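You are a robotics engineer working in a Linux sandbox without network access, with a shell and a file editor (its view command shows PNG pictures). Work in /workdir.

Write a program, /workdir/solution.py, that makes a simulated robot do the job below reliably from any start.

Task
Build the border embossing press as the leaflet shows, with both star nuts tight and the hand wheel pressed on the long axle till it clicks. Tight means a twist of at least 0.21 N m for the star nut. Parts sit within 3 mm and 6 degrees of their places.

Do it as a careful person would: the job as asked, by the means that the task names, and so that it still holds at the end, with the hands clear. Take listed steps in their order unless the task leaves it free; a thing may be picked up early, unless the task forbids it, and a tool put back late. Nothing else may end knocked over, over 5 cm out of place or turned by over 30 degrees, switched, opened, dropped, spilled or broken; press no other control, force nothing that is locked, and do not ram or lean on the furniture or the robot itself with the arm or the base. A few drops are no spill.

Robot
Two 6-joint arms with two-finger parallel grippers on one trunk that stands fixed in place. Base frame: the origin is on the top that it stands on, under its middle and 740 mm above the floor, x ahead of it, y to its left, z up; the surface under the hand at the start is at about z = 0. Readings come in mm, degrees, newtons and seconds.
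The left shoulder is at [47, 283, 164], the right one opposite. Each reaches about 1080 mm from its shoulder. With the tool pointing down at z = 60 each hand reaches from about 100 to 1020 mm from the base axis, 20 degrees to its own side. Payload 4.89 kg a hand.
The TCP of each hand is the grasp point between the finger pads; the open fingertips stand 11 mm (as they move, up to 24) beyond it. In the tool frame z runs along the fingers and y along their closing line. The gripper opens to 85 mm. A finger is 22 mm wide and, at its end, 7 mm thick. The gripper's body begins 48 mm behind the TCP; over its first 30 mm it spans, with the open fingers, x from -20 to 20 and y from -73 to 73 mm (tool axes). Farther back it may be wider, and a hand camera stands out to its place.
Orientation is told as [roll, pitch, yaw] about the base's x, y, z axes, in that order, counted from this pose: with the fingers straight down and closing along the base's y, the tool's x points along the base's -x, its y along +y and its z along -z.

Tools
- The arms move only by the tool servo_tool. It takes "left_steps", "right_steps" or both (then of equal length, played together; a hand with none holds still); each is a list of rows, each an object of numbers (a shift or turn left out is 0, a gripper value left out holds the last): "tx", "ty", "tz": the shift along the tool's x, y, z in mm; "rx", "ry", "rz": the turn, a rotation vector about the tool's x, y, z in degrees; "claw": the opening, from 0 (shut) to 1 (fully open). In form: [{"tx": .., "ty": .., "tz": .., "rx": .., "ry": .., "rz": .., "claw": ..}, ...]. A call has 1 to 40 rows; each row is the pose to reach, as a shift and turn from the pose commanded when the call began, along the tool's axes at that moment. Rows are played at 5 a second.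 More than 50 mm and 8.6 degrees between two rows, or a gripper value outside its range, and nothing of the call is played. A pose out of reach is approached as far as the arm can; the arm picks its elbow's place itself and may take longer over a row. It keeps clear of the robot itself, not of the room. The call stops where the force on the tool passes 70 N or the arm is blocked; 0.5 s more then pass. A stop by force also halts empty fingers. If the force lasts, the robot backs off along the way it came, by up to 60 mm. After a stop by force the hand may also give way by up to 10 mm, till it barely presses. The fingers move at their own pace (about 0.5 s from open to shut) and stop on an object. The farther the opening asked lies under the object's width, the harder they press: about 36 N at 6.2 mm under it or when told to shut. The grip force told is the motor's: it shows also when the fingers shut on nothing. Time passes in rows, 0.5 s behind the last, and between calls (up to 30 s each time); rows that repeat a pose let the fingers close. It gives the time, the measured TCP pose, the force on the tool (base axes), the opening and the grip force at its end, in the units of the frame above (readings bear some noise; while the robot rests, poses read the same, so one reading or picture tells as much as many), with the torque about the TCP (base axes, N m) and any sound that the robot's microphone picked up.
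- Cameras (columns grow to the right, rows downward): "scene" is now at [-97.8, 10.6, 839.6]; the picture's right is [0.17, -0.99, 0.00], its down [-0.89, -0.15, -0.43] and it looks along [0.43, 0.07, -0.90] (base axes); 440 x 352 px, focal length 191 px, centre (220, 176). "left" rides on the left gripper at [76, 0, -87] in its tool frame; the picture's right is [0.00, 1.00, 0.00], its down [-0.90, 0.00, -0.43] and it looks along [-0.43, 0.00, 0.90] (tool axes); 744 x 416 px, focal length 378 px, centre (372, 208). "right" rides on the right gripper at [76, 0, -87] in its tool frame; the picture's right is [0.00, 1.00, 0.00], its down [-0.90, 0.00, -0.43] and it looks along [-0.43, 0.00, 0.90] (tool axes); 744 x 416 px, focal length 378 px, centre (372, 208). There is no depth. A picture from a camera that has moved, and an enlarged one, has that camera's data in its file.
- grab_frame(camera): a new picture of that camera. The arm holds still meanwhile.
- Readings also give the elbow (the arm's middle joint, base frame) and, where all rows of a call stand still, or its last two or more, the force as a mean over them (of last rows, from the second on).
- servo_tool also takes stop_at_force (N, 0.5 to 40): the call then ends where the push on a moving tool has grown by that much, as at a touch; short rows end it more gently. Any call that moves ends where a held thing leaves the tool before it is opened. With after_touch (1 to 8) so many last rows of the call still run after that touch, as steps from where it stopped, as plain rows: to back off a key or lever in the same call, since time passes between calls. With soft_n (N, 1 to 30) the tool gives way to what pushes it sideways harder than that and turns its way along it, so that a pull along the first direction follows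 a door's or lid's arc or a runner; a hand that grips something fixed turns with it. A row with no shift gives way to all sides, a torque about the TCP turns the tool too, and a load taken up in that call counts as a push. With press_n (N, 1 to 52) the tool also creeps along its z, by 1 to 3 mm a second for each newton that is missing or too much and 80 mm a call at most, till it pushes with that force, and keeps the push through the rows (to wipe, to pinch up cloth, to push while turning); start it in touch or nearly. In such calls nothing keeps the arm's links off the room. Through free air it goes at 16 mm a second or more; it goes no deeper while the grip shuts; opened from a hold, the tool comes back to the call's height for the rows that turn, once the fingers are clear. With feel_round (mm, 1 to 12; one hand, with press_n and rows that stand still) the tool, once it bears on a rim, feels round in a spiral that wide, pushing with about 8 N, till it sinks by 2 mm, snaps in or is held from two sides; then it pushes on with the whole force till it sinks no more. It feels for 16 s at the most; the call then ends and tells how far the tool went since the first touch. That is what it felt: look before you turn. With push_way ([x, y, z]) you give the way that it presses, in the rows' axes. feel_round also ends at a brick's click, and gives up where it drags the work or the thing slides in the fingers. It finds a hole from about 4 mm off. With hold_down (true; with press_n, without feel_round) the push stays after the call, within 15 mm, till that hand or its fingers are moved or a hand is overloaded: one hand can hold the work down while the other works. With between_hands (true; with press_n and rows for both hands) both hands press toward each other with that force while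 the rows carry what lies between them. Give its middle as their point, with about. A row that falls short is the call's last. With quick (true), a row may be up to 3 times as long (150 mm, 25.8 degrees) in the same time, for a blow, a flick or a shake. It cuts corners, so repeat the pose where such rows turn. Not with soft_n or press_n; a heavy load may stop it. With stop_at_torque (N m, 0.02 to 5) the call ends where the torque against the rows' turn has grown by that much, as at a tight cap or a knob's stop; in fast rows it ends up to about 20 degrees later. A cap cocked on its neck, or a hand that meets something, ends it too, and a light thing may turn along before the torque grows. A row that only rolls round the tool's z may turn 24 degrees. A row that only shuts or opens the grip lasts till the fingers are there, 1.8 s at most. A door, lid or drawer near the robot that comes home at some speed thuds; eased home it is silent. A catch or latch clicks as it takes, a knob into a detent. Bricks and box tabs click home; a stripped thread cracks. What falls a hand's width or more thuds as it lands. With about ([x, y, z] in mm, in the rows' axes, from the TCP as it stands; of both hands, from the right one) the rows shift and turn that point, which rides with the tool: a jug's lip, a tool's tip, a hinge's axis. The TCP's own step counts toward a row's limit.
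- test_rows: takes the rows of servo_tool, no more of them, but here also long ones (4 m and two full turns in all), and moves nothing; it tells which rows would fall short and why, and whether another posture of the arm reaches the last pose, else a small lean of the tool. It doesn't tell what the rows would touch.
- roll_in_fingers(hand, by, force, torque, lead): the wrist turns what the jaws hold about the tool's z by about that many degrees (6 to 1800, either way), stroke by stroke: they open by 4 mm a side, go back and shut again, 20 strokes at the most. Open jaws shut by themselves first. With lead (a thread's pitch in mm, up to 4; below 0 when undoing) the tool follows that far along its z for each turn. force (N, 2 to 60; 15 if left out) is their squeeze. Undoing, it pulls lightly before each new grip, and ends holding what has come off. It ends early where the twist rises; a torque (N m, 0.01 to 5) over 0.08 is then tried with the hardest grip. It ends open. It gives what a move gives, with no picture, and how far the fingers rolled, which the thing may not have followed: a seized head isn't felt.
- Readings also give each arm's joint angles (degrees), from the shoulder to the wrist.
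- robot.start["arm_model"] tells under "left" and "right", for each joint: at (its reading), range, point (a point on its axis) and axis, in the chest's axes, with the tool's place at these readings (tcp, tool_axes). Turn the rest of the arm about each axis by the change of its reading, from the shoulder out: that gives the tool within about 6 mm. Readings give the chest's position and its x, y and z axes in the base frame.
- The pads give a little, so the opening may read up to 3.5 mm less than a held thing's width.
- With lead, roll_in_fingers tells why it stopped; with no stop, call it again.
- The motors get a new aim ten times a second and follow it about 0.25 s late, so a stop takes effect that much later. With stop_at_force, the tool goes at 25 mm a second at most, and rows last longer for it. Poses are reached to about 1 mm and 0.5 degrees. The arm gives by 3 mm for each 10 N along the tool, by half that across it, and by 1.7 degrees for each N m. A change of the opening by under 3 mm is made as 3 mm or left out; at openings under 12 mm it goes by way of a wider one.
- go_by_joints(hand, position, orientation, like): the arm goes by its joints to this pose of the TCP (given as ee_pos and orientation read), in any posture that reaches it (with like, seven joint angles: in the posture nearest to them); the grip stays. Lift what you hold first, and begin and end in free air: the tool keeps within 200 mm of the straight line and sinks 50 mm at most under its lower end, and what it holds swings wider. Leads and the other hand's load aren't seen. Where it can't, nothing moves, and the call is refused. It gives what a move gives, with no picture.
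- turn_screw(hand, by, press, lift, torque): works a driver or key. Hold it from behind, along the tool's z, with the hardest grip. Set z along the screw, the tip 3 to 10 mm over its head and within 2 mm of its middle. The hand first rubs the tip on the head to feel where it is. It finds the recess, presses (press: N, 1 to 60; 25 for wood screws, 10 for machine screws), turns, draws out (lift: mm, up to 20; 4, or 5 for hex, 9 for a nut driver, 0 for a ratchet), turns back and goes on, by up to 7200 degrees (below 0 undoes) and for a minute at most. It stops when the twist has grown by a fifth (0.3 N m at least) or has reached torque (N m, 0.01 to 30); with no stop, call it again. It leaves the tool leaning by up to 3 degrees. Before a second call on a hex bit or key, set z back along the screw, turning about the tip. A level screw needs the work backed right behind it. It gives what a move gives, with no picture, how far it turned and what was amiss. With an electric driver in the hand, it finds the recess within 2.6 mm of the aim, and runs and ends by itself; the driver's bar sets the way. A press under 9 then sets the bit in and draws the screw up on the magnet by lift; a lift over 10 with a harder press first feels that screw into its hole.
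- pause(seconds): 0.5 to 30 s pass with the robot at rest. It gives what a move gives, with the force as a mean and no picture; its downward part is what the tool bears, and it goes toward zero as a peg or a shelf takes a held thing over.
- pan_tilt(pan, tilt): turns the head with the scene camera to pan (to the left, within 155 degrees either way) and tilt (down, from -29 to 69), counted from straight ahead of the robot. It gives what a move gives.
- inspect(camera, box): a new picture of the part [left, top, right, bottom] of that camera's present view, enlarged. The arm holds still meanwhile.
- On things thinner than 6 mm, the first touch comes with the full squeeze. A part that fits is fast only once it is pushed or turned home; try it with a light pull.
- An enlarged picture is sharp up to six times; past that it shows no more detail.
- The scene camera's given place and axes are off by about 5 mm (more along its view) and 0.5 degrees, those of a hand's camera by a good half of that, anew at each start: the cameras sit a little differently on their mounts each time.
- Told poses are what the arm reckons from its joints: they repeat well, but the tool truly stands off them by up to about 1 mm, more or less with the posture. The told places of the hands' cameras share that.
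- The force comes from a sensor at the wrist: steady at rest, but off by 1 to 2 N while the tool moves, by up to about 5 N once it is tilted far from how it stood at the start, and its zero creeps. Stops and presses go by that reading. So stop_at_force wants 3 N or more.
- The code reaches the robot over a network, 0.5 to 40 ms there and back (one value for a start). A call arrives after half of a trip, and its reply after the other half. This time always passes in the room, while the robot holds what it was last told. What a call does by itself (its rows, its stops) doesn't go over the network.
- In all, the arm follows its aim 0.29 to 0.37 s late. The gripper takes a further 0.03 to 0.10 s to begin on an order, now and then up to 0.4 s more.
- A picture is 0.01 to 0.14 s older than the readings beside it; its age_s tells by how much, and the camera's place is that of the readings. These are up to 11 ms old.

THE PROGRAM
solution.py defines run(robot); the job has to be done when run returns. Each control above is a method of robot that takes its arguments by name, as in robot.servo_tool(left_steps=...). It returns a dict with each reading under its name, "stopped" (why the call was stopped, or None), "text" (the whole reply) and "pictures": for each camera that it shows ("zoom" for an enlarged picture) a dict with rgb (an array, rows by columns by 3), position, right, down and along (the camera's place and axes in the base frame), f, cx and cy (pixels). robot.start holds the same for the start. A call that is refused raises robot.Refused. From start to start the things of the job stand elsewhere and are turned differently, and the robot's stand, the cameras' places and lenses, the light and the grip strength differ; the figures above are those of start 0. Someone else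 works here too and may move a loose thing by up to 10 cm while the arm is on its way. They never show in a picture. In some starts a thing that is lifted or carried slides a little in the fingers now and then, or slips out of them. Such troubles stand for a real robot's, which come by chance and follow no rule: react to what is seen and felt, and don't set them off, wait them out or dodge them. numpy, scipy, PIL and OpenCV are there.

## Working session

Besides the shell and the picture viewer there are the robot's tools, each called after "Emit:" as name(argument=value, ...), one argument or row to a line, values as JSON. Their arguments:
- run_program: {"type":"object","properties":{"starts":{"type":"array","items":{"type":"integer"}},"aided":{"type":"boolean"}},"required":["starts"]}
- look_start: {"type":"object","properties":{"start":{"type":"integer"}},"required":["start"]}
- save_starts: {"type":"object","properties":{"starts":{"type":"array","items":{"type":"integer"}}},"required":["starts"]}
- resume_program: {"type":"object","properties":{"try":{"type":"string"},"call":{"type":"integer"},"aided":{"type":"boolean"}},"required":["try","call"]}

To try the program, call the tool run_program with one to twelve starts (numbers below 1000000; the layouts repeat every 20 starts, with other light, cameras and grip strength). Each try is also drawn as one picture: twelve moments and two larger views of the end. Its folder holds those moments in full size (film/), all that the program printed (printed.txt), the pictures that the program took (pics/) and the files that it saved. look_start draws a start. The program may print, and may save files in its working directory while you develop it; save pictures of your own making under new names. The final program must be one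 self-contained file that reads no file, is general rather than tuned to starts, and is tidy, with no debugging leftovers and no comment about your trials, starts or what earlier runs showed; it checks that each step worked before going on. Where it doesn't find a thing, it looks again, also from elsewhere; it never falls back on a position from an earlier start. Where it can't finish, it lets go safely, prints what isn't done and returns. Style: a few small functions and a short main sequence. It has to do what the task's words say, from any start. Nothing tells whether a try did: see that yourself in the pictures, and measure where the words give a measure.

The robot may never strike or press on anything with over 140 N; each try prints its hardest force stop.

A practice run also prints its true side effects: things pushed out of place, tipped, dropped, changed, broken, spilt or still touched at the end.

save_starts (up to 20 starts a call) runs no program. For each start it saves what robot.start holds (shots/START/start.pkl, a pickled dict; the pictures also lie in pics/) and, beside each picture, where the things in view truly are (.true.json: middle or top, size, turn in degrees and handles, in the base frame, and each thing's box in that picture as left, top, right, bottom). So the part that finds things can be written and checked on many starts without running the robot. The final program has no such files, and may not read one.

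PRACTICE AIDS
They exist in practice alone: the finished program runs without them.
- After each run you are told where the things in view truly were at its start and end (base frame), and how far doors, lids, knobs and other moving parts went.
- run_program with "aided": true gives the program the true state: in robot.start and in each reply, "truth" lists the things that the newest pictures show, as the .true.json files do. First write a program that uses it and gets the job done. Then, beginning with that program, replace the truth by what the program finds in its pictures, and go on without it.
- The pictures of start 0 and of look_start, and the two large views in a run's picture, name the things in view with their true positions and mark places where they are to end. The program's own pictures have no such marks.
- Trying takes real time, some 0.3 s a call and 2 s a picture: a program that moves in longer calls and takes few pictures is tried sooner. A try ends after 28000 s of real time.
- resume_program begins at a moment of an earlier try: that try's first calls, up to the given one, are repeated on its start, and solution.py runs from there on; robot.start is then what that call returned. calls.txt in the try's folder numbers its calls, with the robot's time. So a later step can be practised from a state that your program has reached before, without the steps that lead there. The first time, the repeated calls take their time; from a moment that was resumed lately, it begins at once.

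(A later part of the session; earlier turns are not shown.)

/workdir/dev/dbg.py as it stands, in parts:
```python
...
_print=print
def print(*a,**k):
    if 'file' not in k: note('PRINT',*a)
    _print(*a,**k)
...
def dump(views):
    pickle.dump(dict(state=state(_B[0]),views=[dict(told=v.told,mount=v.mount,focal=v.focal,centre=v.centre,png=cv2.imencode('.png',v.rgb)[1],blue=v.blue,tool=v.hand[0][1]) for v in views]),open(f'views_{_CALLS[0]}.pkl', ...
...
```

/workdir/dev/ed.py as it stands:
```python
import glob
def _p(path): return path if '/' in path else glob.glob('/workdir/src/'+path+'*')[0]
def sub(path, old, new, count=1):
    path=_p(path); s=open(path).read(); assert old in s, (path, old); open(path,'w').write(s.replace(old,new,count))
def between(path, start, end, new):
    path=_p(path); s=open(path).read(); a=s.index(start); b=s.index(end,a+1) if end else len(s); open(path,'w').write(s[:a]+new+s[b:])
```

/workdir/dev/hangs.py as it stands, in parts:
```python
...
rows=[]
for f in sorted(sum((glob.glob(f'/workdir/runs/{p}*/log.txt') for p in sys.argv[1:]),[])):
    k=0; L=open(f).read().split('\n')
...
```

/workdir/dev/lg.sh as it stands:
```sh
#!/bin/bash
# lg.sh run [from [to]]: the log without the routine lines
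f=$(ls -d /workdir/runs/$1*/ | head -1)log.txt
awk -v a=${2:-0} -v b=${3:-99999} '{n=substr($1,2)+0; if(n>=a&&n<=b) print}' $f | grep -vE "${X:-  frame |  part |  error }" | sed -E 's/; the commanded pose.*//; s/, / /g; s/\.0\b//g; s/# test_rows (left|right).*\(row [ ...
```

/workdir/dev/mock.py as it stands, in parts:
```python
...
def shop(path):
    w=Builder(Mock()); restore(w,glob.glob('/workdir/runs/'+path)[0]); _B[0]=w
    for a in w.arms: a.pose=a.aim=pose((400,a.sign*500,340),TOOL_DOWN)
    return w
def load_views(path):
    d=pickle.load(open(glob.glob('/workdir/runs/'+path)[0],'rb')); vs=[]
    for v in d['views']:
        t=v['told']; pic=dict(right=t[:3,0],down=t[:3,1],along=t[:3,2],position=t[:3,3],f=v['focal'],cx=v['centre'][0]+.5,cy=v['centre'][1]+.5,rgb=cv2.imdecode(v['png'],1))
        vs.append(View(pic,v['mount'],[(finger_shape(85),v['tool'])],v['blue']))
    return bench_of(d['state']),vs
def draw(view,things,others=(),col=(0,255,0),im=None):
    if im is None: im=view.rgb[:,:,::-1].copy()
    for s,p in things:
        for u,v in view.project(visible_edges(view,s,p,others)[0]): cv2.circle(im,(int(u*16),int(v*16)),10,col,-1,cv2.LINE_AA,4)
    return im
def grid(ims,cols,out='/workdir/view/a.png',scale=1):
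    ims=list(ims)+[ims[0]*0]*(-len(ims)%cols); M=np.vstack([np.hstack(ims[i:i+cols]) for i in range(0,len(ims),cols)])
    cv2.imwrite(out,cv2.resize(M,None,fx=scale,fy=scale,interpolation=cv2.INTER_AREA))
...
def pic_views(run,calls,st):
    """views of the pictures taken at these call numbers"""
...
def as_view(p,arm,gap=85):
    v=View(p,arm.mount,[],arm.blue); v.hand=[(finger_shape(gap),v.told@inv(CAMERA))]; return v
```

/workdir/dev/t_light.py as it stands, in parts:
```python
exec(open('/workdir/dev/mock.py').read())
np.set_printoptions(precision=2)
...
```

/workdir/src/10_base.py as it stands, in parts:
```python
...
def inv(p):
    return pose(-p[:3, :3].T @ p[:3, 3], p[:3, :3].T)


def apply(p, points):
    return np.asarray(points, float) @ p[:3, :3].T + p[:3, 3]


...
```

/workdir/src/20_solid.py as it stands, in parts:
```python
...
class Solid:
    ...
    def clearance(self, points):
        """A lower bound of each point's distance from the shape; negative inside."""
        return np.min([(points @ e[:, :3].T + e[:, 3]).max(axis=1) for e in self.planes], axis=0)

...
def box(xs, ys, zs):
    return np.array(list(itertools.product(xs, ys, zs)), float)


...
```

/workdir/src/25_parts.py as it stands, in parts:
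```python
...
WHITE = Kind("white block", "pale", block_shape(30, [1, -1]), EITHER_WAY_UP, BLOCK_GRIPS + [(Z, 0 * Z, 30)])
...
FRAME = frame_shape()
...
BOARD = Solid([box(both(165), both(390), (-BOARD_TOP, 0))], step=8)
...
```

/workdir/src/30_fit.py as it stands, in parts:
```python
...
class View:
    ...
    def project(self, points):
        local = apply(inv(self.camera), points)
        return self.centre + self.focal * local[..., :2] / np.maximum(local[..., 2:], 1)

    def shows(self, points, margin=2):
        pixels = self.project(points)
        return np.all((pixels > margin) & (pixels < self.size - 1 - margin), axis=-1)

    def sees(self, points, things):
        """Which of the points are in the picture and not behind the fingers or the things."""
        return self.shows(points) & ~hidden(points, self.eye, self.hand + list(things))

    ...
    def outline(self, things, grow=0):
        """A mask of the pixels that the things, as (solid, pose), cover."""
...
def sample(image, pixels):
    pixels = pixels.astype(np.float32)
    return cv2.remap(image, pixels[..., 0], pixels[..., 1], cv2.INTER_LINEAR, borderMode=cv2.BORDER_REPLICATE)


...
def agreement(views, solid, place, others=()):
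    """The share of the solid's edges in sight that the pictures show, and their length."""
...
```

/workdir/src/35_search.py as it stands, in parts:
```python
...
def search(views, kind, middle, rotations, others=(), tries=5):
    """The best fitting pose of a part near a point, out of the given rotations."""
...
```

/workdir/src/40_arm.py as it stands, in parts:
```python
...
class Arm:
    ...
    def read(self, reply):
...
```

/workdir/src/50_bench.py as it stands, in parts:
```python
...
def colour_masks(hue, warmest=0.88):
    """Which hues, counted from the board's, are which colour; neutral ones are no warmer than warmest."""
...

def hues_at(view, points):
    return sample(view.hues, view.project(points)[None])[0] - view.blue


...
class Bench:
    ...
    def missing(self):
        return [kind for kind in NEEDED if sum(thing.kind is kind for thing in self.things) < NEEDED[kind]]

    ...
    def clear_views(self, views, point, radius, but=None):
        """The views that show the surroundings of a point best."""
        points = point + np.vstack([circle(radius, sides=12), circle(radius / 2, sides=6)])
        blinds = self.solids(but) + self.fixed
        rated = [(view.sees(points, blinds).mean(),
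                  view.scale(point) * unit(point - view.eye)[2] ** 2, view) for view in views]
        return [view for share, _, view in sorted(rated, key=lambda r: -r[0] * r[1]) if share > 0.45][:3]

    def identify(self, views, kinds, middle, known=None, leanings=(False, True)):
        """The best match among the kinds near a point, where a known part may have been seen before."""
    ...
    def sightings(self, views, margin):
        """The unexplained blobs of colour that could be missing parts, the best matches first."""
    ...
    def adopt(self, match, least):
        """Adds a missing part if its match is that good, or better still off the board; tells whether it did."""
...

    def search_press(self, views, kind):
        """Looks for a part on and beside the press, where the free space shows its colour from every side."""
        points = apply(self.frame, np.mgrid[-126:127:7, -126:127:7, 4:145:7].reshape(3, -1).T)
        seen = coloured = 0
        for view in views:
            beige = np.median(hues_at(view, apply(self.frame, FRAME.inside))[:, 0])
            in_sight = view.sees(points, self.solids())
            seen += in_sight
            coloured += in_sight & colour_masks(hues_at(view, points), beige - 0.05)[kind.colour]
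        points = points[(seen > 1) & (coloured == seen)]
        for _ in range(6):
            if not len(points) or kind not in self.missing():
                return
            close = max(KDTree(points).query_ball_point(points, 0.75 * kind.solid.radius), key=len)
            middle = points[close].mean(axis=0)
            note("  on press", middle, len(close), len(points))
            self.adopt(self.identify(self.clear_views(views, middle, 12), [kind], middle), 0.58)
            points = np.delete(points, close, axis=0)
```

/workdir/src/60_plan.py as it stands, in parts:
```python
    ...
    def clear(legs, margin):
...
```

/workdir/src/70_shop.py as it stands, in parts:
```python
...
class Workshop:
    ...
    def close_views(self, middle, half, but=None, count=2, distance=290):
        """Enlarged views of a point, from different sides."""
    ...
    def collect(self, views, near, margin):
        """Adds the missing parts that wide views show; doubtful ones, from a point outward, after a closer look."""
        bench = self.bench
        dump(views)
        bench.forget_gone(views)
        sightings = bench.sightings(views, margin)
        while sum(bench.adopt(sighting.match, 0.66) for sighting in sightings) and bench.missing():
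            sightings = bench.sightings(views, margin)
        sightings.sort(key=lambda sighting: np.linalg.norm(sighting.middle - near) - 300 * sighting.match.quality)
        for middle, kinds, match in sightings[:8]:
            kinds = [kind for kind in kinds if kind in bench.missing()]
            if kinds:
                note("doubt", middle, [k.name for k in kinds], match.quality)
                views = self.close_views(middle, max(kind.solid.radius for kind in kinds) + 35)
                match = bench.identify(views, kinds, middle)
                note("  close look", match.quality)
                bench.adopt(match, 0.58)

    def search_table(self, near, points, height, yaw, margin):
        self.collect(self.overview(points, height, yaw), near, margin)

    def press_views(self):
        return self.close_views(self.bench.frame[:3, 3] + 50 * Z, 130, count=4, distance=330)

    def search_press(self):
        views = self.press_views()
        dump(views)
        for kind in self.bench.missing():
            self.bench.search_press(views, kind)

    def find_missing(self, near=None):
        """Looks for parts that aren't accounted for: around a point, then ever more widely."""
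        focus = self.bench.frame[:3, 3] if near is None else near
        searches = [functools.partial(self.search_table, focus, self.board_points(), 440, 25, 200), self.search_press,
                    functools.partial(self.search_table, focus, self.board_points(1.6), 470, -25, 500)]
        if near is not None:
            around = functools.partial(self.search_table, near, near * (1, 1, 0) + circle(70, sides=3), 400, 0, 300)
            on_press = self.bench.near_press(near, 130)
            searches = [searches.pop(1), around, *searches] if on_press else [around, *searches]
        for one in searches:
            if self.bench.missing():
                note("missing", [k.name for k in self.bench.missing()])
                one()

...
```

View /workdir/view/a.png

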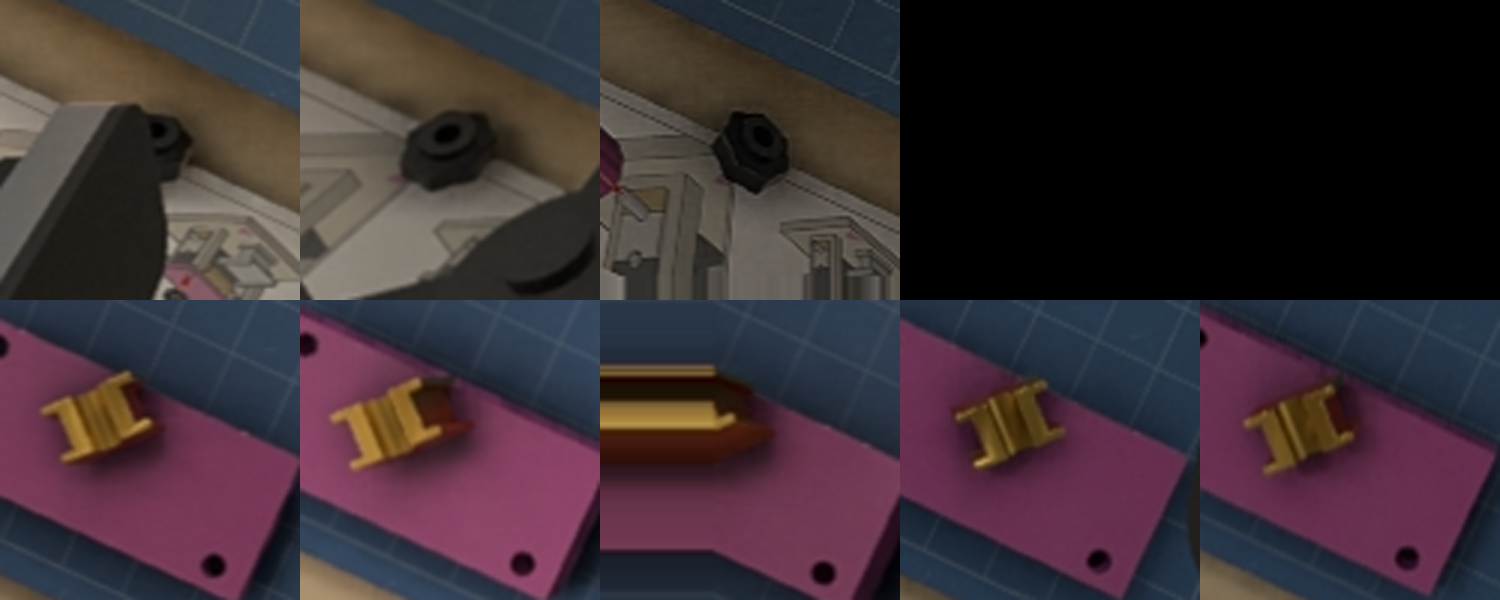

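```bash
cd /workdir; cat > /tmp/e.py <<'EOF'
exec(open('/workdir/dev/ed.py').read())
between('50','    def search_press(self, views, kind):',None,'''    def nooks(self):
        """Points of the space on and beside the known things, and along the leaflet's foot."""
        points = []
        for solid, place in self.solids() + self.fixed[-1:]:
            corners = apply(place, solid.corners)
            low, high = corners.min(axis=0) - 42, corners.max(axis=0) + 42
            low[2], high[2] = 7, high[2] - 14 if high[2] < 250 else 50
            points.append(box(*(7 * np.arange(a // 7, b // 7 + 1) for a, b in zip(low, high))))
        points = np.unique(np.vstack(points), axis=0)
        return points[BOARD.clearance(apply(inv(self.board), points)) > 2]

    def heaps(self, views, kind):
        """Where the nooks show a part's colour from every side and nothing known explains it; the plainest first."""
        frame, points, solids = apply(self.frame, FRAME.inside), self.nooks(), self.solids() + self.fixed
        lookalikes = [(t.kind.solid, t.pose) for t in self.things if t.kind.colour == kind.colour]
        lookalikes += self.fixed[-1:] * (kind.colour == "pale")
        coloured = []
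        for view in views:
            beige = np.median(np.r_[0.93, hues_at(view, frame)[view.shows(frame), 0]])
            coloured.append(view.shows(points) & colour_masks(hues_at(view, points), beige - 0.05)[kind.colour])
        likely = np.sum(coloured, axis=0) > 1
        points, coloured = points[likely], np.array(coloured)[:, likely]
        seen = np.array([view.sees(points, solids) for view in views])
        new = [sample(np.uint8(~view.outline(lookalikes, 3)), view.project(points)[None])[0] > 0 for view in views]
        points = points[(seen.sum(axis=0) > 1) & np.all(coloured | ~seen, axis=0) & np.any(seen & new, axis=0)]
        while len(points):
            close = max(KDTree(points).query_ball_point(points, 0.75 * kind.solid.radius), key=len)
            note("  heap", points[close].mean(axis=0), len(close), len(points))
            if len(close) < 3:
                return
            yield points[close].mean(axis=0)
            points = np.delete(points, close, axis=0)


''')
sub('50','''    return sample(view.hues, view.project(points)[None])[0] - view.blue
''','''    return at_pixels(view.hues, view.project(points)) - view.blue
''')
sub('50','''def hues_at(view, points):''','''def at_pixels(image, pixels):
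    return image[tuple(pixels.round().astype(int).clip(0, np.subtract(image.shape[1::-1], 1)).T[::-1])]


def hues_at(view, points):''')
sub('50','''        new = [sample(np.uint8(~view.outline(lookalikes, 3)), view.project(points)[None])[0] > 0 for view in views]
''','''        new = [~at_pixels(view.outline(lookalikes, 3), view.project(points)) for view in views]
''')
between('70','    def search_press(self):','    def find_missing(','''    def search_press(self):
        bench, views = self.bench, self.press_views()
        dump(views)
        for kind in bench.missing():
            for middle in itertools.islice(bench.heaps(views, kind), 6):
                if kind in bench.missing():
                    bench.adopt(bench.identify(bench.clear_views(views, middle, 12), [kind], middle), 0.58)

''')
between('70','        for middle, kinds, match in sightings[:8]:','    def search_table(','''        for middle, kinds, _ in sightings[:8]:
            self.look_into(middle, kinds)
        for kind in bench.missing():
            for middle in itertools.islice(bench.heaps(views, kind), 3):
                self.look_into(middle, [kind])

    def look_into(self, middle, kinds):
        """Looks closely at a place where one of these kinds may lie, if it is still missing."""
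        if kinds := [kind for kind in kinds if kind in self.bench.missing()]:
            views = self.close_views(middle, max(kind.solid.radius for kind in kinds) + 35)
            match = self.bench.identify(views, kinds, middle)
            note("doubt", middle, [k.name for k in kinds], match.quality)
            self.bench.adopt(match, 0.58)

''')
EOF
python3 /tmp/e.py; cat > dev/t_heaps.py <<'EOF'
exec(open('/workdir/dev/mock.py').read())
import re
_note=note
H=[]
def note(*a):
    if a[0]=='  heap': H.append((a[1].round().astype(int).tolist(),a[2]))
for f in sys.argv[1:]:
  for path in sorted(glob.glob('/workdir/runs/'+f),key=lambda p:(p.split('/')[3],int(re.findall(r'\d+',p)[-1]))):
    rel=path[len('/workdir/runs/'):]; n=int(re.findall(r'\d+',rel)[-1])
    b,vs=load_views(rel)
    if len(b.missing())!=1 or n<80: continue
    log=[l for l in open(os.path.dirname(path)+'/log.txt') if ' found ' in l and int(l[1:l.index(']')])>=n][:1]
    t=time.time(); H.clear()
    for k in b.missing(): list(itertools.islice(b.heaps(vs,k),4))
    _print(rel[:-4],k.name,len(vs),'close' if vs[0].focal>450 else 'wide','%.1fs'%(time.time()-t),H,'| true',re.sub(r'found [a-z ]+','',log[0].split('] [-')[0])[:40].strip() if log else None)
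EOF
OMP_NUM_THREADS=1 python3 dev/t_heaps.py '038_start90/views_1[357]*' '038_start61/views_[67]*' '038_start8[357]/views*' | cut -c1-250
```

```text
038_start90/views_135 brass block 3 wide 0.2s [([427, -79, 38], 27)] | true None
038_start90/views_157 brass block 6 wide 0.3s [([428, -79, 39], 21)] | true None
038_start90/views_170 brass block 3 close 0.2s [([430, -71, 43], 8), ([441, -88, 32], 2)] | true None
038_start61/views_649 star nut 3 close 0.2s [([532, 85, 21], 25), ([531, 84, 38], 10), ([533, 96, 13], 7), ([392, -14, 91], 5)] | true None
038_start61/views_660 star nut 3 wide 0.4s [([532, 85, 21], 24), ([526, 84, 43], 21), ([394, -16, 84], 12), ([413, -21, 77], 9)] | true None
038_start61/views_694 star nut 6 wide 0.7s [([530, 84, 20], 15), ([397, -20, 77], 13), ([392, -7, 98], 7), ([428, -20, 74], 7)] | true None
038_start61/views_716 star nut 6 wide 0.3s [([533, 90, 21], 18), ([400, 9, 111], 9), ([393, 29, 76], 7), ([415, 42, 87], 7)] | true None
038_start61/views_772 star nut 3 close 0.2s [([532, 85, 21], 24), ([531, 83, 38], 11), ([394, -18, 78], 8), ([531, 92, 9], 7)] | true None
038_start61/views_792 star nut 6 wide 1.0s [([398, -21, 77], 15), ([530, 82, 16], 14), ([393, 16, 77], 12), ([391, -4, 84], 8)] | true None
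038_start83/views_103 brass block 3 close 0.2s [([398, 206, 22], 29), ([404, 208, 40], 6), ([392, 217, 14], 1)] | true [103] 0.82 [398.9, 207.0, 16.7
038_start83/views_529 feed tray 3 wide 0.3s [([413, -243, 32], 339), ([406, 19, 35], 36), ([243, -232, 58], 33), ([343, 22, 26], 24)] | true [535] 0.71 [423.4, -243.4, 33.3] [0.0, -
038_start85/views_118 white block 6 wide 1.2s [([357, -304, 32], 16), ([419, 168, 32], 14), ([483, -56, 35], 13), ([476, -6, 102], 12)] | true [208] 0.61 [217.9, 147.9, 21.2] [11.0, 1
038_start85/views_180 white block 3 close 0.4s [([528, -46, 64], 14), ([497, 5, 103], 9), ([483, 141, 43], 7), ([357, -77, 21], 5)] | true [208] 0.61 [217.9, 147.9, 21.2] [11.0, 1
038_start85/views_200 white block 6 wide 0.7s [([208, -369, 33], 13), ([422, 258, 40], 12), ([489, 257, 41], 12), ([421, 169, 32], 11)] | true [208] 0.61 [217.9, 147.9, 21.2] [11.0, 1
038_start85/views_237 brass block 3 wide 0.2s [] | true [237] 0.86 [362.5, -188.8, 17.9
038_start85/views_326 brass block 3 wide 0.2s [] | true [326] 0.9 [334.6, -137.1, 17.4] [1.0, -2
038_start85/views_386 rubber roller 3 wide 0.2s [([248, -112, 41], 62), ([379, 334, 59], 30), ([240, 143, 39], 19), ([232, 331, 29], 12)] | true [386] 0.7 [491.1, 215.1, 21.3
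038_start85/views_707 feed tray 3 wide 0.2s [([366, -79, 28], 28), ([445, -79, 26], 21), ([361, -310, 34], 13), ([546, -133, 49], 11)] | true [707] 0.82 [582.7, -357.1, 23.5] [55.0,
038_start85/views_795 top plate 3 close 0.2s [([373, -125, 49], 82), ([580, -2, 46], 19), ([347, -51, 32], 8), ([371, -84, 150], 2)] | true [795] 0.81 [337.1, -148.6, 37.9
038_start87/views_123 black block 6 wide 0.7s [([483, -126, 77], 5), ([497, -105, 21], 5), ([420, -154, 38], 4), ([490, -136, 49], 4)] | true [129] 0.8 [188.2, -229.7, 13.6
038_start87/views_266 white block 3 wide 0.2s [([294, 122, 24], 10), ([340, 207, 85], 10), ([273, 245, 23], 7), ([365, 370, 33], 7)] | true [266] 0.72 [220.0, 373.9, 26.7
038_start87/views_361 white block 3 close 0.4s [([306, 98, 28], 63), ([294, 109, 43], 24), ([301, 82, 16], 12), ([293, 114, 20], 6)] | true [361] 0.63 [304.2, 100.5, 20.0] [67.0, 7
038_start87/views_518 black block 3 wide 0.2s [([273, 173, 14], 3), ([273, 203, 14], 1)] | true [524] 0.69 [317.1, 446.1, 24.9
038_start87/views_805 feed tray 3 wide 0.2s [([315, 119, 21], 11), ([392, 119, 21], 11), ([242, -140, 40], 4), ([203, -203, 63], 1)] | true [805] 0.83 [417.8, -185.3, 34.5
038_start87/views_881 top plate 3 wide 0.2s [([448, 18, 25], 59), ([469, -61, 21], 26), ([299, 146, 37], 12), ([414, 35, 22], 10)] | true [881] 0.72 [440.7, -24.1, 21.1
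038_start87/views_997 star nut 3 close 0.2s [([329, 111, 28], 25), ([336, 101, 20], 12), ([343, 273, 105], 9), ([327, 110, 45], 7)] | true [997] 0.64 [333.1, 107.7, 16.1] [3.0, -1
```

```bash
cd /workdir; W=170 dev/lg.sh 038_start85 50 240 | grep -v "found\|review\|on press" | head -50; echo; W=200 X='  frame ' dev/lg.sh 038_start87 520 640 | grep -v review | head -50
```

```text
[66] doubt [221.5 147 23.6] ['white block'] 0.44
[74]   close look 0.56
[74] doubt [486.2 491.3 20] ['white block'] 0
[80]   close look 0
[80] doubt [520.1 495.3 20] ['white block'] 0
[86]   close look 0
[86] doubt [458.5 505.7 20] ['white block'] 0
[92]   close look 0
[92] doubt [497.5 506.8 20] ['white block'] 0
[98]   close look 0
[98] missing ['white block']
[118] doubt [212.4 148.9 18.9] ['white block'] 0.45
[126]   close look 0.55
[126] doubt [342.1 533.4 18] ['white block'] 0.49
[132]   close look 0
[132] doubt [417.9 548.8 26.1] ['white block'] 0.45
[138]   close look 0
[138] doubt [400.7 546.4 36.4] ['white block'] 0.44
[144]   close look 0.44
[144] doubt [332.3 577.1 16] ['white block'] 0.52
[150]   close look 0.42
[150] doubt [388.5 573.7 23.4] ['white block'] 0.45
[156]   close look 0
[156] doubt [689.6 -577.8 28.4] ['white block'] 0.42
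[163]   close look 0
[163] doubt [451.4 521.1 20] ['white block'] 0
[169]   close look 0
[169] missing ['white block']
[180] missing ['white block']
[200] doubt [212.8 148.9 17.8] ['white block'] 0.5
[208]   close look 0.61
[216] examined brass block 2 0.9 [0.4 -0.3 -1.9]
[219] hover right 21 [-4 0 19.3] [-1 -1 81] 37 [-0.2 -0.3 -0.3 -0.3 0.3 -0.1] [0.95 217.39]
[221] down [0.2 0.1 0.1 0.1 -0 -0] [-0.2 0.1 0.8] None
[223] shut 20.7 [-0.3 -0.2 1]
[226]   # servo_tool heard: thud
[226] DROP brass block [-35.3 -136 141.8]
[227] PRINT Hitch: the brass block has slipped.
[228] missing ['brass block']

[524]   close look 0.69
[524] found black block 0.69 [317.1 446.1 24.9] [-54 76 55]
[535] frame [-0.7 -0.1 0.1 -0 0 0.2] [0.75 4286.72] [0.46 4244.61]
[541] examined black block 2 0.76 [-0.2 -0.1 0.4]
[544] hover left 21 [-8.2 0 22.2] [-37 52 64] 37 [0.5 -0.5 0.6 0 0.2 -0.9] [0.93 141.92]
[546] down [-0.6 -0.2 0.7 -0.2 -0.2 0.4] [0.3 2.6 -2.1] None
[548] shut 20.8 [0.8 2.6 -1.8]
[557]   part [0.3 0.3 0.9 -0.1 0.4 -0.1] [[0.67 99.59] [0.84 171.64]]
[557] PRINT Hitch: the black block has shifted in the fingers.
8x [558]   # test left the arm would meet the other arm
[566]   # test left the arm would meet t
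[567]   # test left the arm would meet the oth
2x [568]   # test left the arm would meet the other arm
[572] set down [0.1 -0.8 -0.3 -0.2 -0.1 0.2] [-0.1 1.9 -1.4]
[588] frame [-0.9 -0.1 0.1 0 0 0.2] [0.68 4238.59] [0.46 4247.8]
[594] examined black block 2 0.72 [0.5 -0.8 -0.9]
[597] hover left 21 [-9.2 0 23.9] [-37 52 63] 37 [-0.1 -0.7 0.7 0.1 0.2 0.1] [0.9 142.13]
[599] down [-0.2 -0.3 0.2 -0.2 -0.1 0.2] [0.6 2.4 -2.1] None
[601] shut 20.8 [0.5 2.5 -1.7]
[610]   part [-0.4 -0.2 1.2 -0 0.6 0.1] [[0.72 106.21] [0.93 122.82]]
[610] PRINT Hitch: the black block has shifted in the fingers.
[612]   # servo_tool stopped in row 14 (left hand): the force on the tool passed its limit at 85 N (the readings are from after the stop) (hand on the other arm)
[615] PRINT Hitch: the left arm has met something on its way.
[619] set down [0.4 -0 -0.6 0.1 -0 -0.2] [0.8 0.9 1.5]
[635] frame [-0.8 -0.2 0.2 0 0 0.2] [0.72 4244.19] [0.43 4240.62]
```

```bash
cd /workdir; grep -n "feed tray has slipped" runs/038_start96/log.txt | tr '\n' ' ' | sed 's/PRINT Hitch: the feed tray has slipped.//g'; echo; a=$(grep "feed tray has slipped" runs/038_start96/log.txt | head -1 | sed -E 's/\[([0-9]+)\].*/\1/'); W=190 dev/lg.sh 038_start96 $((a-22)) $((a+150)) | grep -v "review\|  frame" | head -70
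```

```text
209:[483]  217:[507]  225:[533]  233:[561]  260:[652]  295:[733]  330:[821]  331:[823]  339:[849]  
[462] check black block [-0.4 0 -0.6 0 -0.2 0.1] True
[462] SAVED 8 real 785 cpu 152
[472] examined feed tray 2 0.85 [-0.1 -0.6 -0.4]
[475] hover right 58 [0 0 29] [0 0 46] 74 [-0 -0 0.2 -0 -0.1 0] [0.9 325.1]
[477] down [0.9 0.1 -0.1 -0.1 -0.1 0.2] [0.3 -0.7 0.1] None
[479] shut 58 [-0.1 -0.8 0.8]
[482] DROP feed tray [119.5 -378.6 132]
[483] PRINT Hitch: the feed tray has slipped.
[484] missing ['feed tray']
[493] found feed tray 0.86 [524.8 -328.3 33.8] [-0 0 46]
[499] examined feed tray 2 0.86 [-0 0 -0.1]
[502] hover right 58 [0 0 29] [0 -0 46] 74 [-0 -0.1 0.2 -0.1 -0 -0] [0.9 325.01]
[504] down [0.4 -0.5 0.1 0 -0.2 0.2] [-0.2 -0.7 0.5] None
[506] shut 58 [0.1 -0.7 0.8]
[507]   # servo_tool stopped in row 7 (right hand): the held thing left the tool
[507] PRINT Hitch: the feed tray has slipped.
[508] missing ['feed tray']
[517] found feed tray 0.83 [526.6 -326.8 33.9] [0 -0 46]
[523] examined feed tray 2 0.86 [-0.3 -0.1 -0.5]
[526] hover right 58 [0 0 29] [0 -0 47] 74 [-0 -0 0.4 0.1 -0 -0] [0.9 324.95]
[528] down [0.5 -0.1 0 -0.1 -0.2 0.4] [0.2 -1.3 0.3] None
[530] shut 58 [0.2 -1.1 0.6]
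[533]   # servo_tool stopped in row 4 (right hand): the held thing left the tool
[533] PRINT Hitch: the feed tray has slipped.
[534] missing ['feed tray']
[543] found feed tray 0.77 [599.7 -371.3 23.4] [74 9 13]
[551] examined feed tray 2 0.81 [0.7 -0 -1.3]
[554] hover left 58 [5 0 27.6] [-13 33 42] 74 [-0.6 -0.2 0.3 -0.1 -0.2 0] [0.88 352.93]
[556] down [-0.3 -0.3 -0.2 -0.3 0.2 -0.2] [1.5 2.3 -1.5] None
[558] shut 58 [1.4 2.1 -1.2]
[561]   # servo_tool stopped in row 10 (left hand): the held thing left the tool
[561] PRINT Hitch: the feed tray has slipped.
[562] missing ['feed tray']
[571] doubt [649.5 379.7 24.6] ['feed tray'] 0.71
[577]   close look 0.77
[577] found feed tray 0.77 [650.4 380.1 23.7] [44 75 100]
[583] examined feed tray 2 0.85 [-0.1 -0.3 0.1]
[586] hover left 60 [0 18.9 20.1] [0 -1 30] 76 [-0.1 -0.1 0 0 -0 0] [0.93 252.96]
[588] down [0.5 -0.4 0.5 -0.1 0.2 -0.1] [0 1.4 -0.7] None
[590] shut 59.9 [-0.3 1.3 1.7]
[594] set down [0.3 -0.1 -0.5 0.1 -0.2 0.1] [0.7 0 0.6]
[602] examined feed tray 2 0.82 [0.4 -0.4 0.2]
[605] hover left 60 [0 -3.9 18.9] [0 29 0] 76 [-0.5 0.3 0.4 -0 -0.3 -0.1] [0.82 380.65]
[607] down [0.2 -0.2 0.2 0.2 0.4 0.2] [1.2 2.4 -0.7] None
[609] shut 59.9 [0.6 2.2 2.9]
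[613] set down [0 -0.6 -0.1 -0.3 -0 0.2] [1.2 0.7 -1.1]
[623] examined feed tray 2 0.78 [-0.1 -0.1 0.3]
[626] hover right 60 [0 -3.9 18.9] [19 24 -73] 76 [0.3 -0.1 0.2 -0.4 0.1 -0.1] [0.77 378.3]
[628] down [1.3 -1.2 0.2 0.1 -0.3 -0.1] [-0.3 -1.3 0.3] None
[630] shut 59.9 [-0.7 -1.2 2.9]
```

```bash
cd /workdir; W=190 dev/lg.sh 038_start96 634 900 | grep -v "review\|  frame\|down \[\|missing" | head -70; echo; grep -h "left the tool" runs/0[12]*/log.txt | wc -l; for f in runs/0[12][0-9]*/log.txt; do n=$(grep -c "has slipped\|has fallen\|out of the fingers" $f); d=$(grep -c DROP $f); [ $n -gt $d ] && echo "$f $n $d $(grep "PRINT Hitch" $f | grep "slip\|fallen" | sed -E 's/.*Hitch: the //; s/ has.*//' | tr '\n' ',')"; done
```

```text
[642] examined star nut 1 0 0
[642] examined top plate 2 0.88 [0.8 -0.2 -2.3]
[642] examined feed tray 2 0.9 [-0.4 1.2 -1.8]
[645] hover right 58 [0 0 29] [0 -0 90] 74 [-0.1 -0 0.5 0.2 0 -0] [0.94 325.14]
[649] shut 58 [0.1 -1.1 0.5]
[652]   # servo_tool stopped in row 14 (right hand): the held thing left the tool
[652] PRINT Hitch: the feed tray has slipped.
[667]   on press [406.4 -9.1 121.3] 285 527
[667] found feed tray 0.76 [407.1 -10.4 124.1] [-57 -56 -77]
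[678] frame [-0 0.2 -0.1 0 0 -0] [0.79 3682.58] [0.79 3677.52]
[685] examined feed tray 2 0.77 [0.2 -0.4 -0.6]
[691] hover left 58 [3 0 24.2] [-33 -33 -86] 74 [-0.1 -0.1 0.4 0.1 0.1 0.2] [0.88 300.6]
[695] shut 58 [0.5 1.4 -2]
[710] in [0 0 0] [-0.5 -0.5 -0.5 0.2 0 -0] [0.6 2.5 1.7]
[714] check feed tray [-0.2 -0.5 -0.4 0 0.1 -0.1] True
[714] SAVED 9 real 1175 cpu 247
[722] examined feed tray 2 0.78 [0.1 -0 -0.8]
[725] hover left 58 [-8 0 29] [0 -0 0] 74 [-0.1 -0 0.5 -0 -0.1 0] [0.89 324.27]
[729] shut 58 [0.2 1 0.2]
[732]   # servo_tool heard: thud
[732] DROP feed tray [-50.6 -1.2 181.3]
[733] PRINT Hitch: the feed tray has slipped.
[745]   on press [452.7 49.6 84.5] 245 344
[745]   on press [279.3 44.5 35.9] 42 99
[745]   on press [496.3 67.3 150] 11 57
[745]   on press [454.3 -26.7 20] 9 46
[745]   on press [359.8 -26.6 20] 8 37
[745]   on press [385.2 -50.7 45] 7 29
[756] found feed tray 0.79 [251.5 43.2 34.4] [-119 135 0]
[769] frame [-0 0.2 0 0 -0 0] [0.8 3309.55] [0.78 3334.41]
[775] examined feed tray 2 0.8 [1 -0.4 -0.7]
[778] hover left 24 [0 7.8 -13.8] [-3 -45 -7] 40 [0.2 -0.1 0.7 -0.1 0.1 0.1] [0.9 296.09]
[782] shut 23.9 [-1 -1.9 -2.1]
[794] examined feed tray 2 0.82 [-0.5 0.4 -1]
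[797] hover left 60 [0 -6.5 18.8] [4 -13 30] 76 [0 0 0.7 0 -0.1 -0.1] [0.89 386.09]
[801] shut 59.9 [-0.2 -0.7 0]
[813] examined feed tray 2 0.88 [-0.3 0.4 -0.5]
[816] hover left 58 [0 0 29] [-0 0 -90] 74 [0.2 -0 -0 0.2 0 -0] [0.95 325.62]
[820] shut 58 [0.8 0.5 -0.6]
[821]   # servo_tool stopped in row 11 (left hand): the held thing left the tool
2x [821] PRINT Hitch: the feed tray has slipped.
[833] found feed tray 0.75 [243.9 264.6 33.5] [57 -57 -76]
[839] examined feed tray 2 0.73 [0.5 -0.4 -1.5]
[842] hover left 24 [0 -13 -6] [0 17 -0] 40 [-0.2 0.4 0.5 -0.1 -0 0.1] [0.8 382.29]
[846] shut 23.9 [0.4 1.6 0.9]
[849]   # servo_tool stopped in row 13 (left hand): the held thing left the tool
[849] PRINT Hitch: the feed tray has slipped.
[859] found feed tray 0.82 [320.5 342.3 34.6] [32 -85 -116]
[865] examined feed tray 2 0.85 [0.5 -0.3 -2.4]
[868] hover left 60 [0 20.8 20.6] [1 1 -49] 76 [0.1 -0.1 0.7 0.1 -0 -0] [0.89 392.94]
[872] shut 59.9 [0.4 0.1 -0.6]
[884] examined feed tray 2 0.84 [0.7 -0.4 -0.3]
[887] hover left 60 [0 -3.9 18.9] [-15 26 59] 76 [-0.4 -0.3 0.3 0.2 -0.1 -0.1] [0.8 381.31]
[891] shut 59.9 [1.3 1.4 -1.1]

11
runs/024_start26/log.txt 2 0 black block,black block,
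runs/024_start35/log.txt 2 0 brass block,top plate,
runs/025_start33/log.txt 1 0 top plate,
runs/025_start38/log.txt 2 0 brass block,feed tray,
runs/025_start45/log.txt 2 0 brass block,top plate,
```

```bash
cd /workdir; for r in runs/038_start* runs/032_start* runs/029_start*; do echo "$r: $(grep -E "DROP|left the tool|has slipped|SAVED| shut " $r/log.txt | sed -E 's/.*DROP.*/D/; s/.*left the tool.*/!/; s/.*has slipped.*/x/; s/.*SAVED ([0-9]+).*/ |\1 /; s/.* shut .*/g/' | tr -d '\n')"; done; grep -E "^\[?(50[5-7]|53[0-3]) " runs/038_start96/calls.txt | head; head -c 600 runs/038_start96/calls.txt
```

```text
runs/038_start61: g |1 g |2 g |3 g!xg |4 gDxg |5 gDxg |6 g |7 gg |8 g |9 g |10 g |11 gD!xg |12 
runs/038_start83: gDxgg |1 gD |2 g |3 g |4 g |5 g |6 g |7 g |8 gDxg |9 g |10 g |11 g |12 g |13 g |14 
runs/038_start85: gDxg |1 g |2 gDxg |3 g |4 g |5 g |6 g |7 ggg |8 g |9 gDxgg |10 gDxg |11 g |12 g |13 g |14 
runs/038_start87: g |1 g |2 g |3 gDxgg |4 gDxggg |5 g |6 gDxggg |7 g |8 gg |9 g!xg |10 g!xg |11 g |12 gDxgg |13 g |14 
runs/038_start90: g |1 gDx
runs/038_start93: g |1 gg |2 gDxg |3 g |4 g |5 g |6 g |7 gg |8 gg |9 gg |10 gDxg |11 g |12 g |13 g |14 
runs/038_start96: g |1 g |2 gDxg |3 g |4 g |5 gDxg |6 gDxg |7 g |8 gDxg!xg!xg!xgggg!xg |9 gDxggg!xxg!xggg |10 g!xxg |11 g |12 !g |13 gDx!xgg |14 
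runs/038_start98: g |1 g |2 g |3 g |4 g |5 gDxg |6 gDxg |7 g |8 g |9 g |10 g |11 gDxg |12 g |13 gDx!g |14 
runs/032_start60: g |1 g |2 gDxg |3 g |4 g |5 g |6 g |7 g |8 g |9 g |10 g!xg |11 g |12 !gDxg |13 gDxg |14 
runs/032_start61: 
runs/032_start64: g |1 g |2 g |3 g |4 g |5 gDxg |6 g |7 g |8 gDxgg |9 gDxg |10 gDx |8  |9  |10  |11 gDgxgggggggggg
runs/032_start66: g |1 g |2 g |3 g |4 g |5 g |6 g |7 gg |8 gDxg |9 g |10 gDxg |11 g |12 gDx |12 g |13 g |14 ggggggg
runs/032_start69: g |1 g |2 g |3 gg |4 g |5 gDxg |6 g |7 gDxgg |8 g |9 g |10 gDxg |11 gDxg |12 g |13 gDxgg |14  |14 
runs/032_start72: g |1 gDxg |2 gDx! |3 g |4 gDxgg |5 g |6 g |7 g |8 g |9 g |10 g |11 g |12 g |13 g |14 
runs/032_start75: gg |1 g |2 gDxg |3 gDxg |4 g |5 g |6 g |7 gDxg |8 g |9 gg |10 g |11 g |12 gDx!g |13 gDx!g |14 
runs/032_start79: g |1 g!xg |2 gDx |3 gDxg |4 gDx |4  |5 g |6 g |7 g |8 g |9 gDxg |10 g |11 g |12 g |13 gDx!gg |14 
runs/029_start20: g |1 g |2 g |3 g |4 gDxg |5 gDx
runs/029_start24: g |1 g |2 gDxg |3 gg |4 g |5 g |6 g |7 g |8 g |9 g |10 gDx
runs/029_start39: g |1 g |2 g |3 g |4 g |5 g |6 gDxg |7 g |8 gDxgg |9 
runs/029_start41: g |1 g |2 gDx
runs/029_start43: g |1 g |2 g |3 g |4 gDxg |5 gDxg |6 g |7 g |8 g |9 g |10 g |11 g |12 gD!xg |13 gDxgg |14 
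runs/029_start46: g |1 g |2 gDx
runs/029_start48: g |1 g |2 gDx
runs/029_start52: g |1 g |2 gDx
505 816.6 s servo_tool
506 818.2 s servo_tool
507 820.0 s servo_tool
530 862.5 s servo_tool
531 865.4 s servo_tool
532 865.6 s test_rows
533 866.7 s servo_tool
1 0.1 s test_rows
2 3.0 s servo_tool
3 3.0 s test_rows
4 4.9 s servo_tool
5 4.9 s grab_frame
6 5.0 s test_rows
7 7.3 s servo_tool
8 7.3 s grab_frame
9 7.4 s test_rows
10 10.1 s servo_tool
11 10.1 s test_rows
12 12.0 s servo_tool
13 12.0 s grab_frame
14 12.1 s test_rows
15 14.4 s servo_tool
16 14.4 s grab_frame
17 17.6 s test_rows
18 20.3 s servo_tool
19 20.3 s test_rows
20 24.1 s servo_tool
21 24.1 s inspect
22 24.1 s test_rows
23 27.6 s servo_tool
24 27.7 s inspect
25 27.7 s test_rows
26 30.2 s servo_tool
27 30.2 s inspect
28 30.3 s test_rows
29 33.6 s servo_tool
30 33.6 s inspect
31 34.1 s t
```

```bash
cd /workdir; cat > /tmp/t.py <<'EOF'
import glob,re,numpy as np,ast
for f in sorted(glob.glob('/workdir/runs/02[45]_*/log.txt')+glob.glob('/workdir/runs/03[28]_*/log.txt')):
    out=[]; name=None; first=False; drop=False; slips=0
    for l in open(f):
        if ' examined ' in l: name=' '.join(l.split()[2:4])
        if ' shut ' in l: first=True; drop=False
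        if 'DROP' in l: drop=True
        if 'left the tool' in l and not drop: out.append('!'+name.split()[0])
        if ' check ' in l: first=False
        if '  part ' in l and first and not drop:
            v=np.array(ast.literal_eval(re.search(r'\[[-0-9., ]+\]',l[l.index('part'):]).group()))
            if np.linalg.norm(v[:3])>2.8 or np.linalg.norm(v[3:])>6: out.append('%s%s'%(name.split()[0],v.round().astype(int).tolist()))
    if out: print(f.split('/')[3],' '.join(out).replace(', ',','))
EOF
python3 /tmp/t.py
```

```text
024_start23 star[-1,1,2,4,5,-1]
024_start26 !black !black star[2,2,2,5,-3,1] star[-2,1,1,6,2,0]
024_start27 white[0,2,3,0,0,0] pattern[0,1,4,0,0,-1]
024_start35 !brass feed[0,3,-6,1,0,0] !top star[0,-1,-1,2,2,12]
025_start29 feed[-1,-2,-2,1,0,0] star[0,0,-1,2,-2,13]
025_start30 star[0,-2,1,-7,0,-2]
025_start31 star[0,2,2,6,2,0]
025_start33 feed[0,1,-4,0,0,0] !top star[0,0,0,1,-1,17]
025_start36 top[0,0,-3,0,0,0]
025_start38 !brass !feed star[0,0,-1,1,-3,16]
025_start45 !brass white[0,1,-3,0,-3,0] !top
032_start60 feed[0,4,-4,0,0,0] feed[-1,-3,-2,0,0,0] !top star[-1,0,2,0,1,12] star[0,0,-1,0,-1,12] !star star[0,0,0,0,-1,13]
032_start66 star[0,0,-2,0,-1,19] star[-1,1,4,1,1,-7] star[0,0,1,1,0,14]
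032_start69 star[0,0,-1,0,0,20]
032_start72 star[-1,2,3,0,0,4] star[0,0,-1,2,-1,17] star[0,0,-1,1,-1,16]
032_start75 star[0,0,-1,1,-1,17] star[0,0,0,1,0,19]
032_start79 !brass star[0,0,-1,0,0,16] star[0,-2,5,-1,1,5] star[0,0,0,1,0,13]
038_start61 !white black[0,0,-5,0,1,0] star[0,0,-1,1,-1,16]
038_start83 feed[-1,-1,-3,0,0,0] star[0,0,-1,0,1,20] star[0,0,-1,0,-1,19]
038_start85 star[0,0,-1,1,0,17] star[0,0,0,1,0,13]
038_start87 !feed !top star[0,0,-2,-1,0,22] star[0,0,-1,0,1,24] hand[0,1,-2,2,0,0]
038_start93 star[0,0,-1,1,0,19] star[0,0,-1,0,-1,19]
038_start96 white[-1,0,-5,0,-1,0] !feed !feed !feed !feed !feed !feed !top star[0,0,-1,0,0,19] !star star[0,0,0,1,-1,17]
038_start98 rubber[0,0,3,1,0,0] pattern[-2,1,2,1,0,0] feed[-3,0,-1,-1,1,0] star[0,0,-1,2,-1,22] star[0,0,-1,0,-1,25] hand[0,0,-1,0,-7,0]
```

```bash
cd /workdir; grep -B3 "has moved" runs/038_start98/log.txt | cut -c1-170 | grep -v "^--"; grep -B4 "missed\|isn't seen" runs/038_start93/log.txt | cut -c1-190;  grep -B2 "has moved" runs/038_start8[57]/log.txt | cut -c20-190; ls runs/038_start85/k2[0-9][0-9].jpg runs/038_start85/k[34]*.jpg | tr '\n' ' '; grep "white block" runs/038_start85/log.txt | grep examined
```

```text
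[475] SAVED 9 real 855 cpu 180
[483] examined feed tray 2 0.7 [0.9, 0.3, -2.5]
[486] hover left 58 [-8.5, 0.0, 25.6] [-35.0, 21.0, 112.0] 74 [-0.4, 0.1, -0.1, -0.4, -0.2, 0.1] [0.42, 349.93]
[486] PRINT Hitch: the feed tray has moved.
[492] examined feed tray 2 0.71 [0.5, 0.0, -0.1]
[495] hover left 58 [-8.5, 0.0, 25.6] [-34.0, 21.0, 112.0] 74 [-0.4, -0.0, -0.0, -0.5, -0.1, 0.1] [0.4, 349.45]
[495] PRINT Hitch: the feed tray has moved.
[561] SAVED 11 real 1062 cpu 225
[569] examined star nut 2 0.87 [-0.2, 0.4, -1.0]
[575] hover left 28.5 [0.8, 0.0, 19.6] [2.0, 1.0, -74.0] 44.5 [0.1, 0.1, -0.1, -0.1, -0.2, 0.1] [0.35, 126.22]
[575] PRINT Hitch: the star nut has moved.
[586] review feed tray 0.76 5.26
[592] examined star nut 2 0.87 [0.3, -0.4, 0.1]
[597] hover left 28.5 [0.8, 0.0, 19.6] [2.0, -1.0, 3.0] 44.5 [-0.8, 0.5, -0.5, -0.2, -0.9, -0.0] [0.43, 126.27]
[597] PRINT Hitch: the star nut has moved.
[113] examined brass block 2 0.93 [-0.1, 0.5, -1.5]
[116] hover right 21 [4.0, 0.0, 19.3] [-1.0, -0.0, 15.0] 37 [0.1, 0.1, 0.3, 0.1, 0.1, -0.0] [0.97, 219.51]
[118] down [-0.0, -0.7, 0.6, -0.1, 0.0, 0.0] [-1.1, -0.2, -0.6] None
[120] shut 0.0 [-0.9, 0.0, -0.5]
[122] PRINT Hitch: the fingers missed the brass block.
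--
[453] shut 58.0 [-1.0, -0.9, -0.3]
[462]   frame [-0.9, -0.1, 0.9, 0.0, -0.1, 0.0] [0.79, 365.23]
[462]   frame [-0.7, 0.9, -0.8, -0.0, 0.0, -0.0] [0.78, 585.82]
[462]   part [0.5, -0.1, -0.2, -0.0, -1.1, -0.3] [[0.41, 275.31], [0.27, 298.11]]
[462] PRINT Hitch: the feed tray isn't seen between the fingers as it should be.
g.txt-[256] examined brass block 2 0.9 [-0.2, -0.2, -1.7]
g.txt-[259] hover right 21 [-4.0, 0.0, 19.3] [-1.0, -1.0, 77.0] 37 [-0.1, -0.1, -0.0, -0.0, -0.1, 0.0] [0.11, 217.32]
g.txt:[259] PRINT Hitch: the brass block has moved.

g.txt-[1014] examined star nut 2 0.77 [0.3, -0.2, -0.1]
g.txt-[1017] hover left 28.5 [0.8, 8.0, 19.6] [2.0, 2.0, -95.0] 44.5 [0.0, 0.0, 0.0, 0.1, -0.1, -0.0] [0.0, 0.0]
g.txt:[1017] PRINT Hitch: the star nut has moved.
runs/038_start85/k216.jpg runs/038_start85/k219.jpg runs/038_start85/k256.jpg runs/038_start85/k259.jpg runs/038_start85/k278.jpg runs/038_start85/k281.jpg runs/038_start85/k293.jpg runs/038_start85/k297.jpg runs/038_start85/k303.jpg runs/038_start85/k309.jpg runs/038_start85/k317.jpg runs/038_start85/k332.jpg runs/038_start85/k335.jpg runs/038_start85/k347.jpg runs/038_start85/k351.jpg runs/038_start85/k356.jpg runs/038_start85/k365.jpg runs/038_start85/k368.jpg runs/038_start85/k403.jpg runs/038_start85/k406.jpg runs/038_start85/k418.jpg runs/038_start85/k424.jpg runs/038_start85/k430.jpg runs/038_start85/k438.jpg runs/038_start85/k441.jpg runs/038_start85/k453.jpg runs/038_start85/k460.jpg runs/038_start85/k466.jpg runs/038_start85/k474.jpg runs/038_start85/k477.jpg runs/038_start85/k489.jpg runs/038_start85/k494.jpg [438] examined white block 2 0.91 [-1.2, 0.0, -1.9]
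[474] examined white block 2 0.86 [-0.2, -0.5, -3.5]
```

```bash
cd /workdir; cat > /tmp/t.py <<'EOF'
exec(open('/workdir/dev/mock.py').read())
R='/workdir/runs/'
ims=[cv2.imread(R+f) for f in ('038_start98/k486.jpg','038_start98/k575.jpg')]
k=cv2.imread(R+'038_start93/k462.jpg'); ims+=[k[:,:744],k[:,744:]]
w=shop('038_start85/views_118.pkl')
ps=pic_views('038_start85',range(119,127),None); vs=[as_view(p,w.arms[0]) for p in ps]
m=w.bench.identify(vs,[WHITE],np.array([212.4,148.9,18.9])); print(m.quality,m.pose,[agreement([v],WHITE.solid,m.pose) for v in vs])
ims+=[cv2.resize(draw(v,[(WHITE.solid,m.pose)]),(744,416)) for v in vs]
grid(ims,2)
EOF
OMP_NUM_THREADS=1 python3 /tmp/t.py
```

```text
0.5512960847464456 [[ -0.8   0.1   0.5 219.5]
 [  0.1   1.   -0.1 147.5]
 [ -0.6  -0.   -0.8  19.6]
 [  0.    0.    0.    1. ]] [(np.float64(0.7214215625936434), np.float64(211.8641675088943)), (np.float64(0.42874566691158245), np.float64(294.1115450566386))]
```

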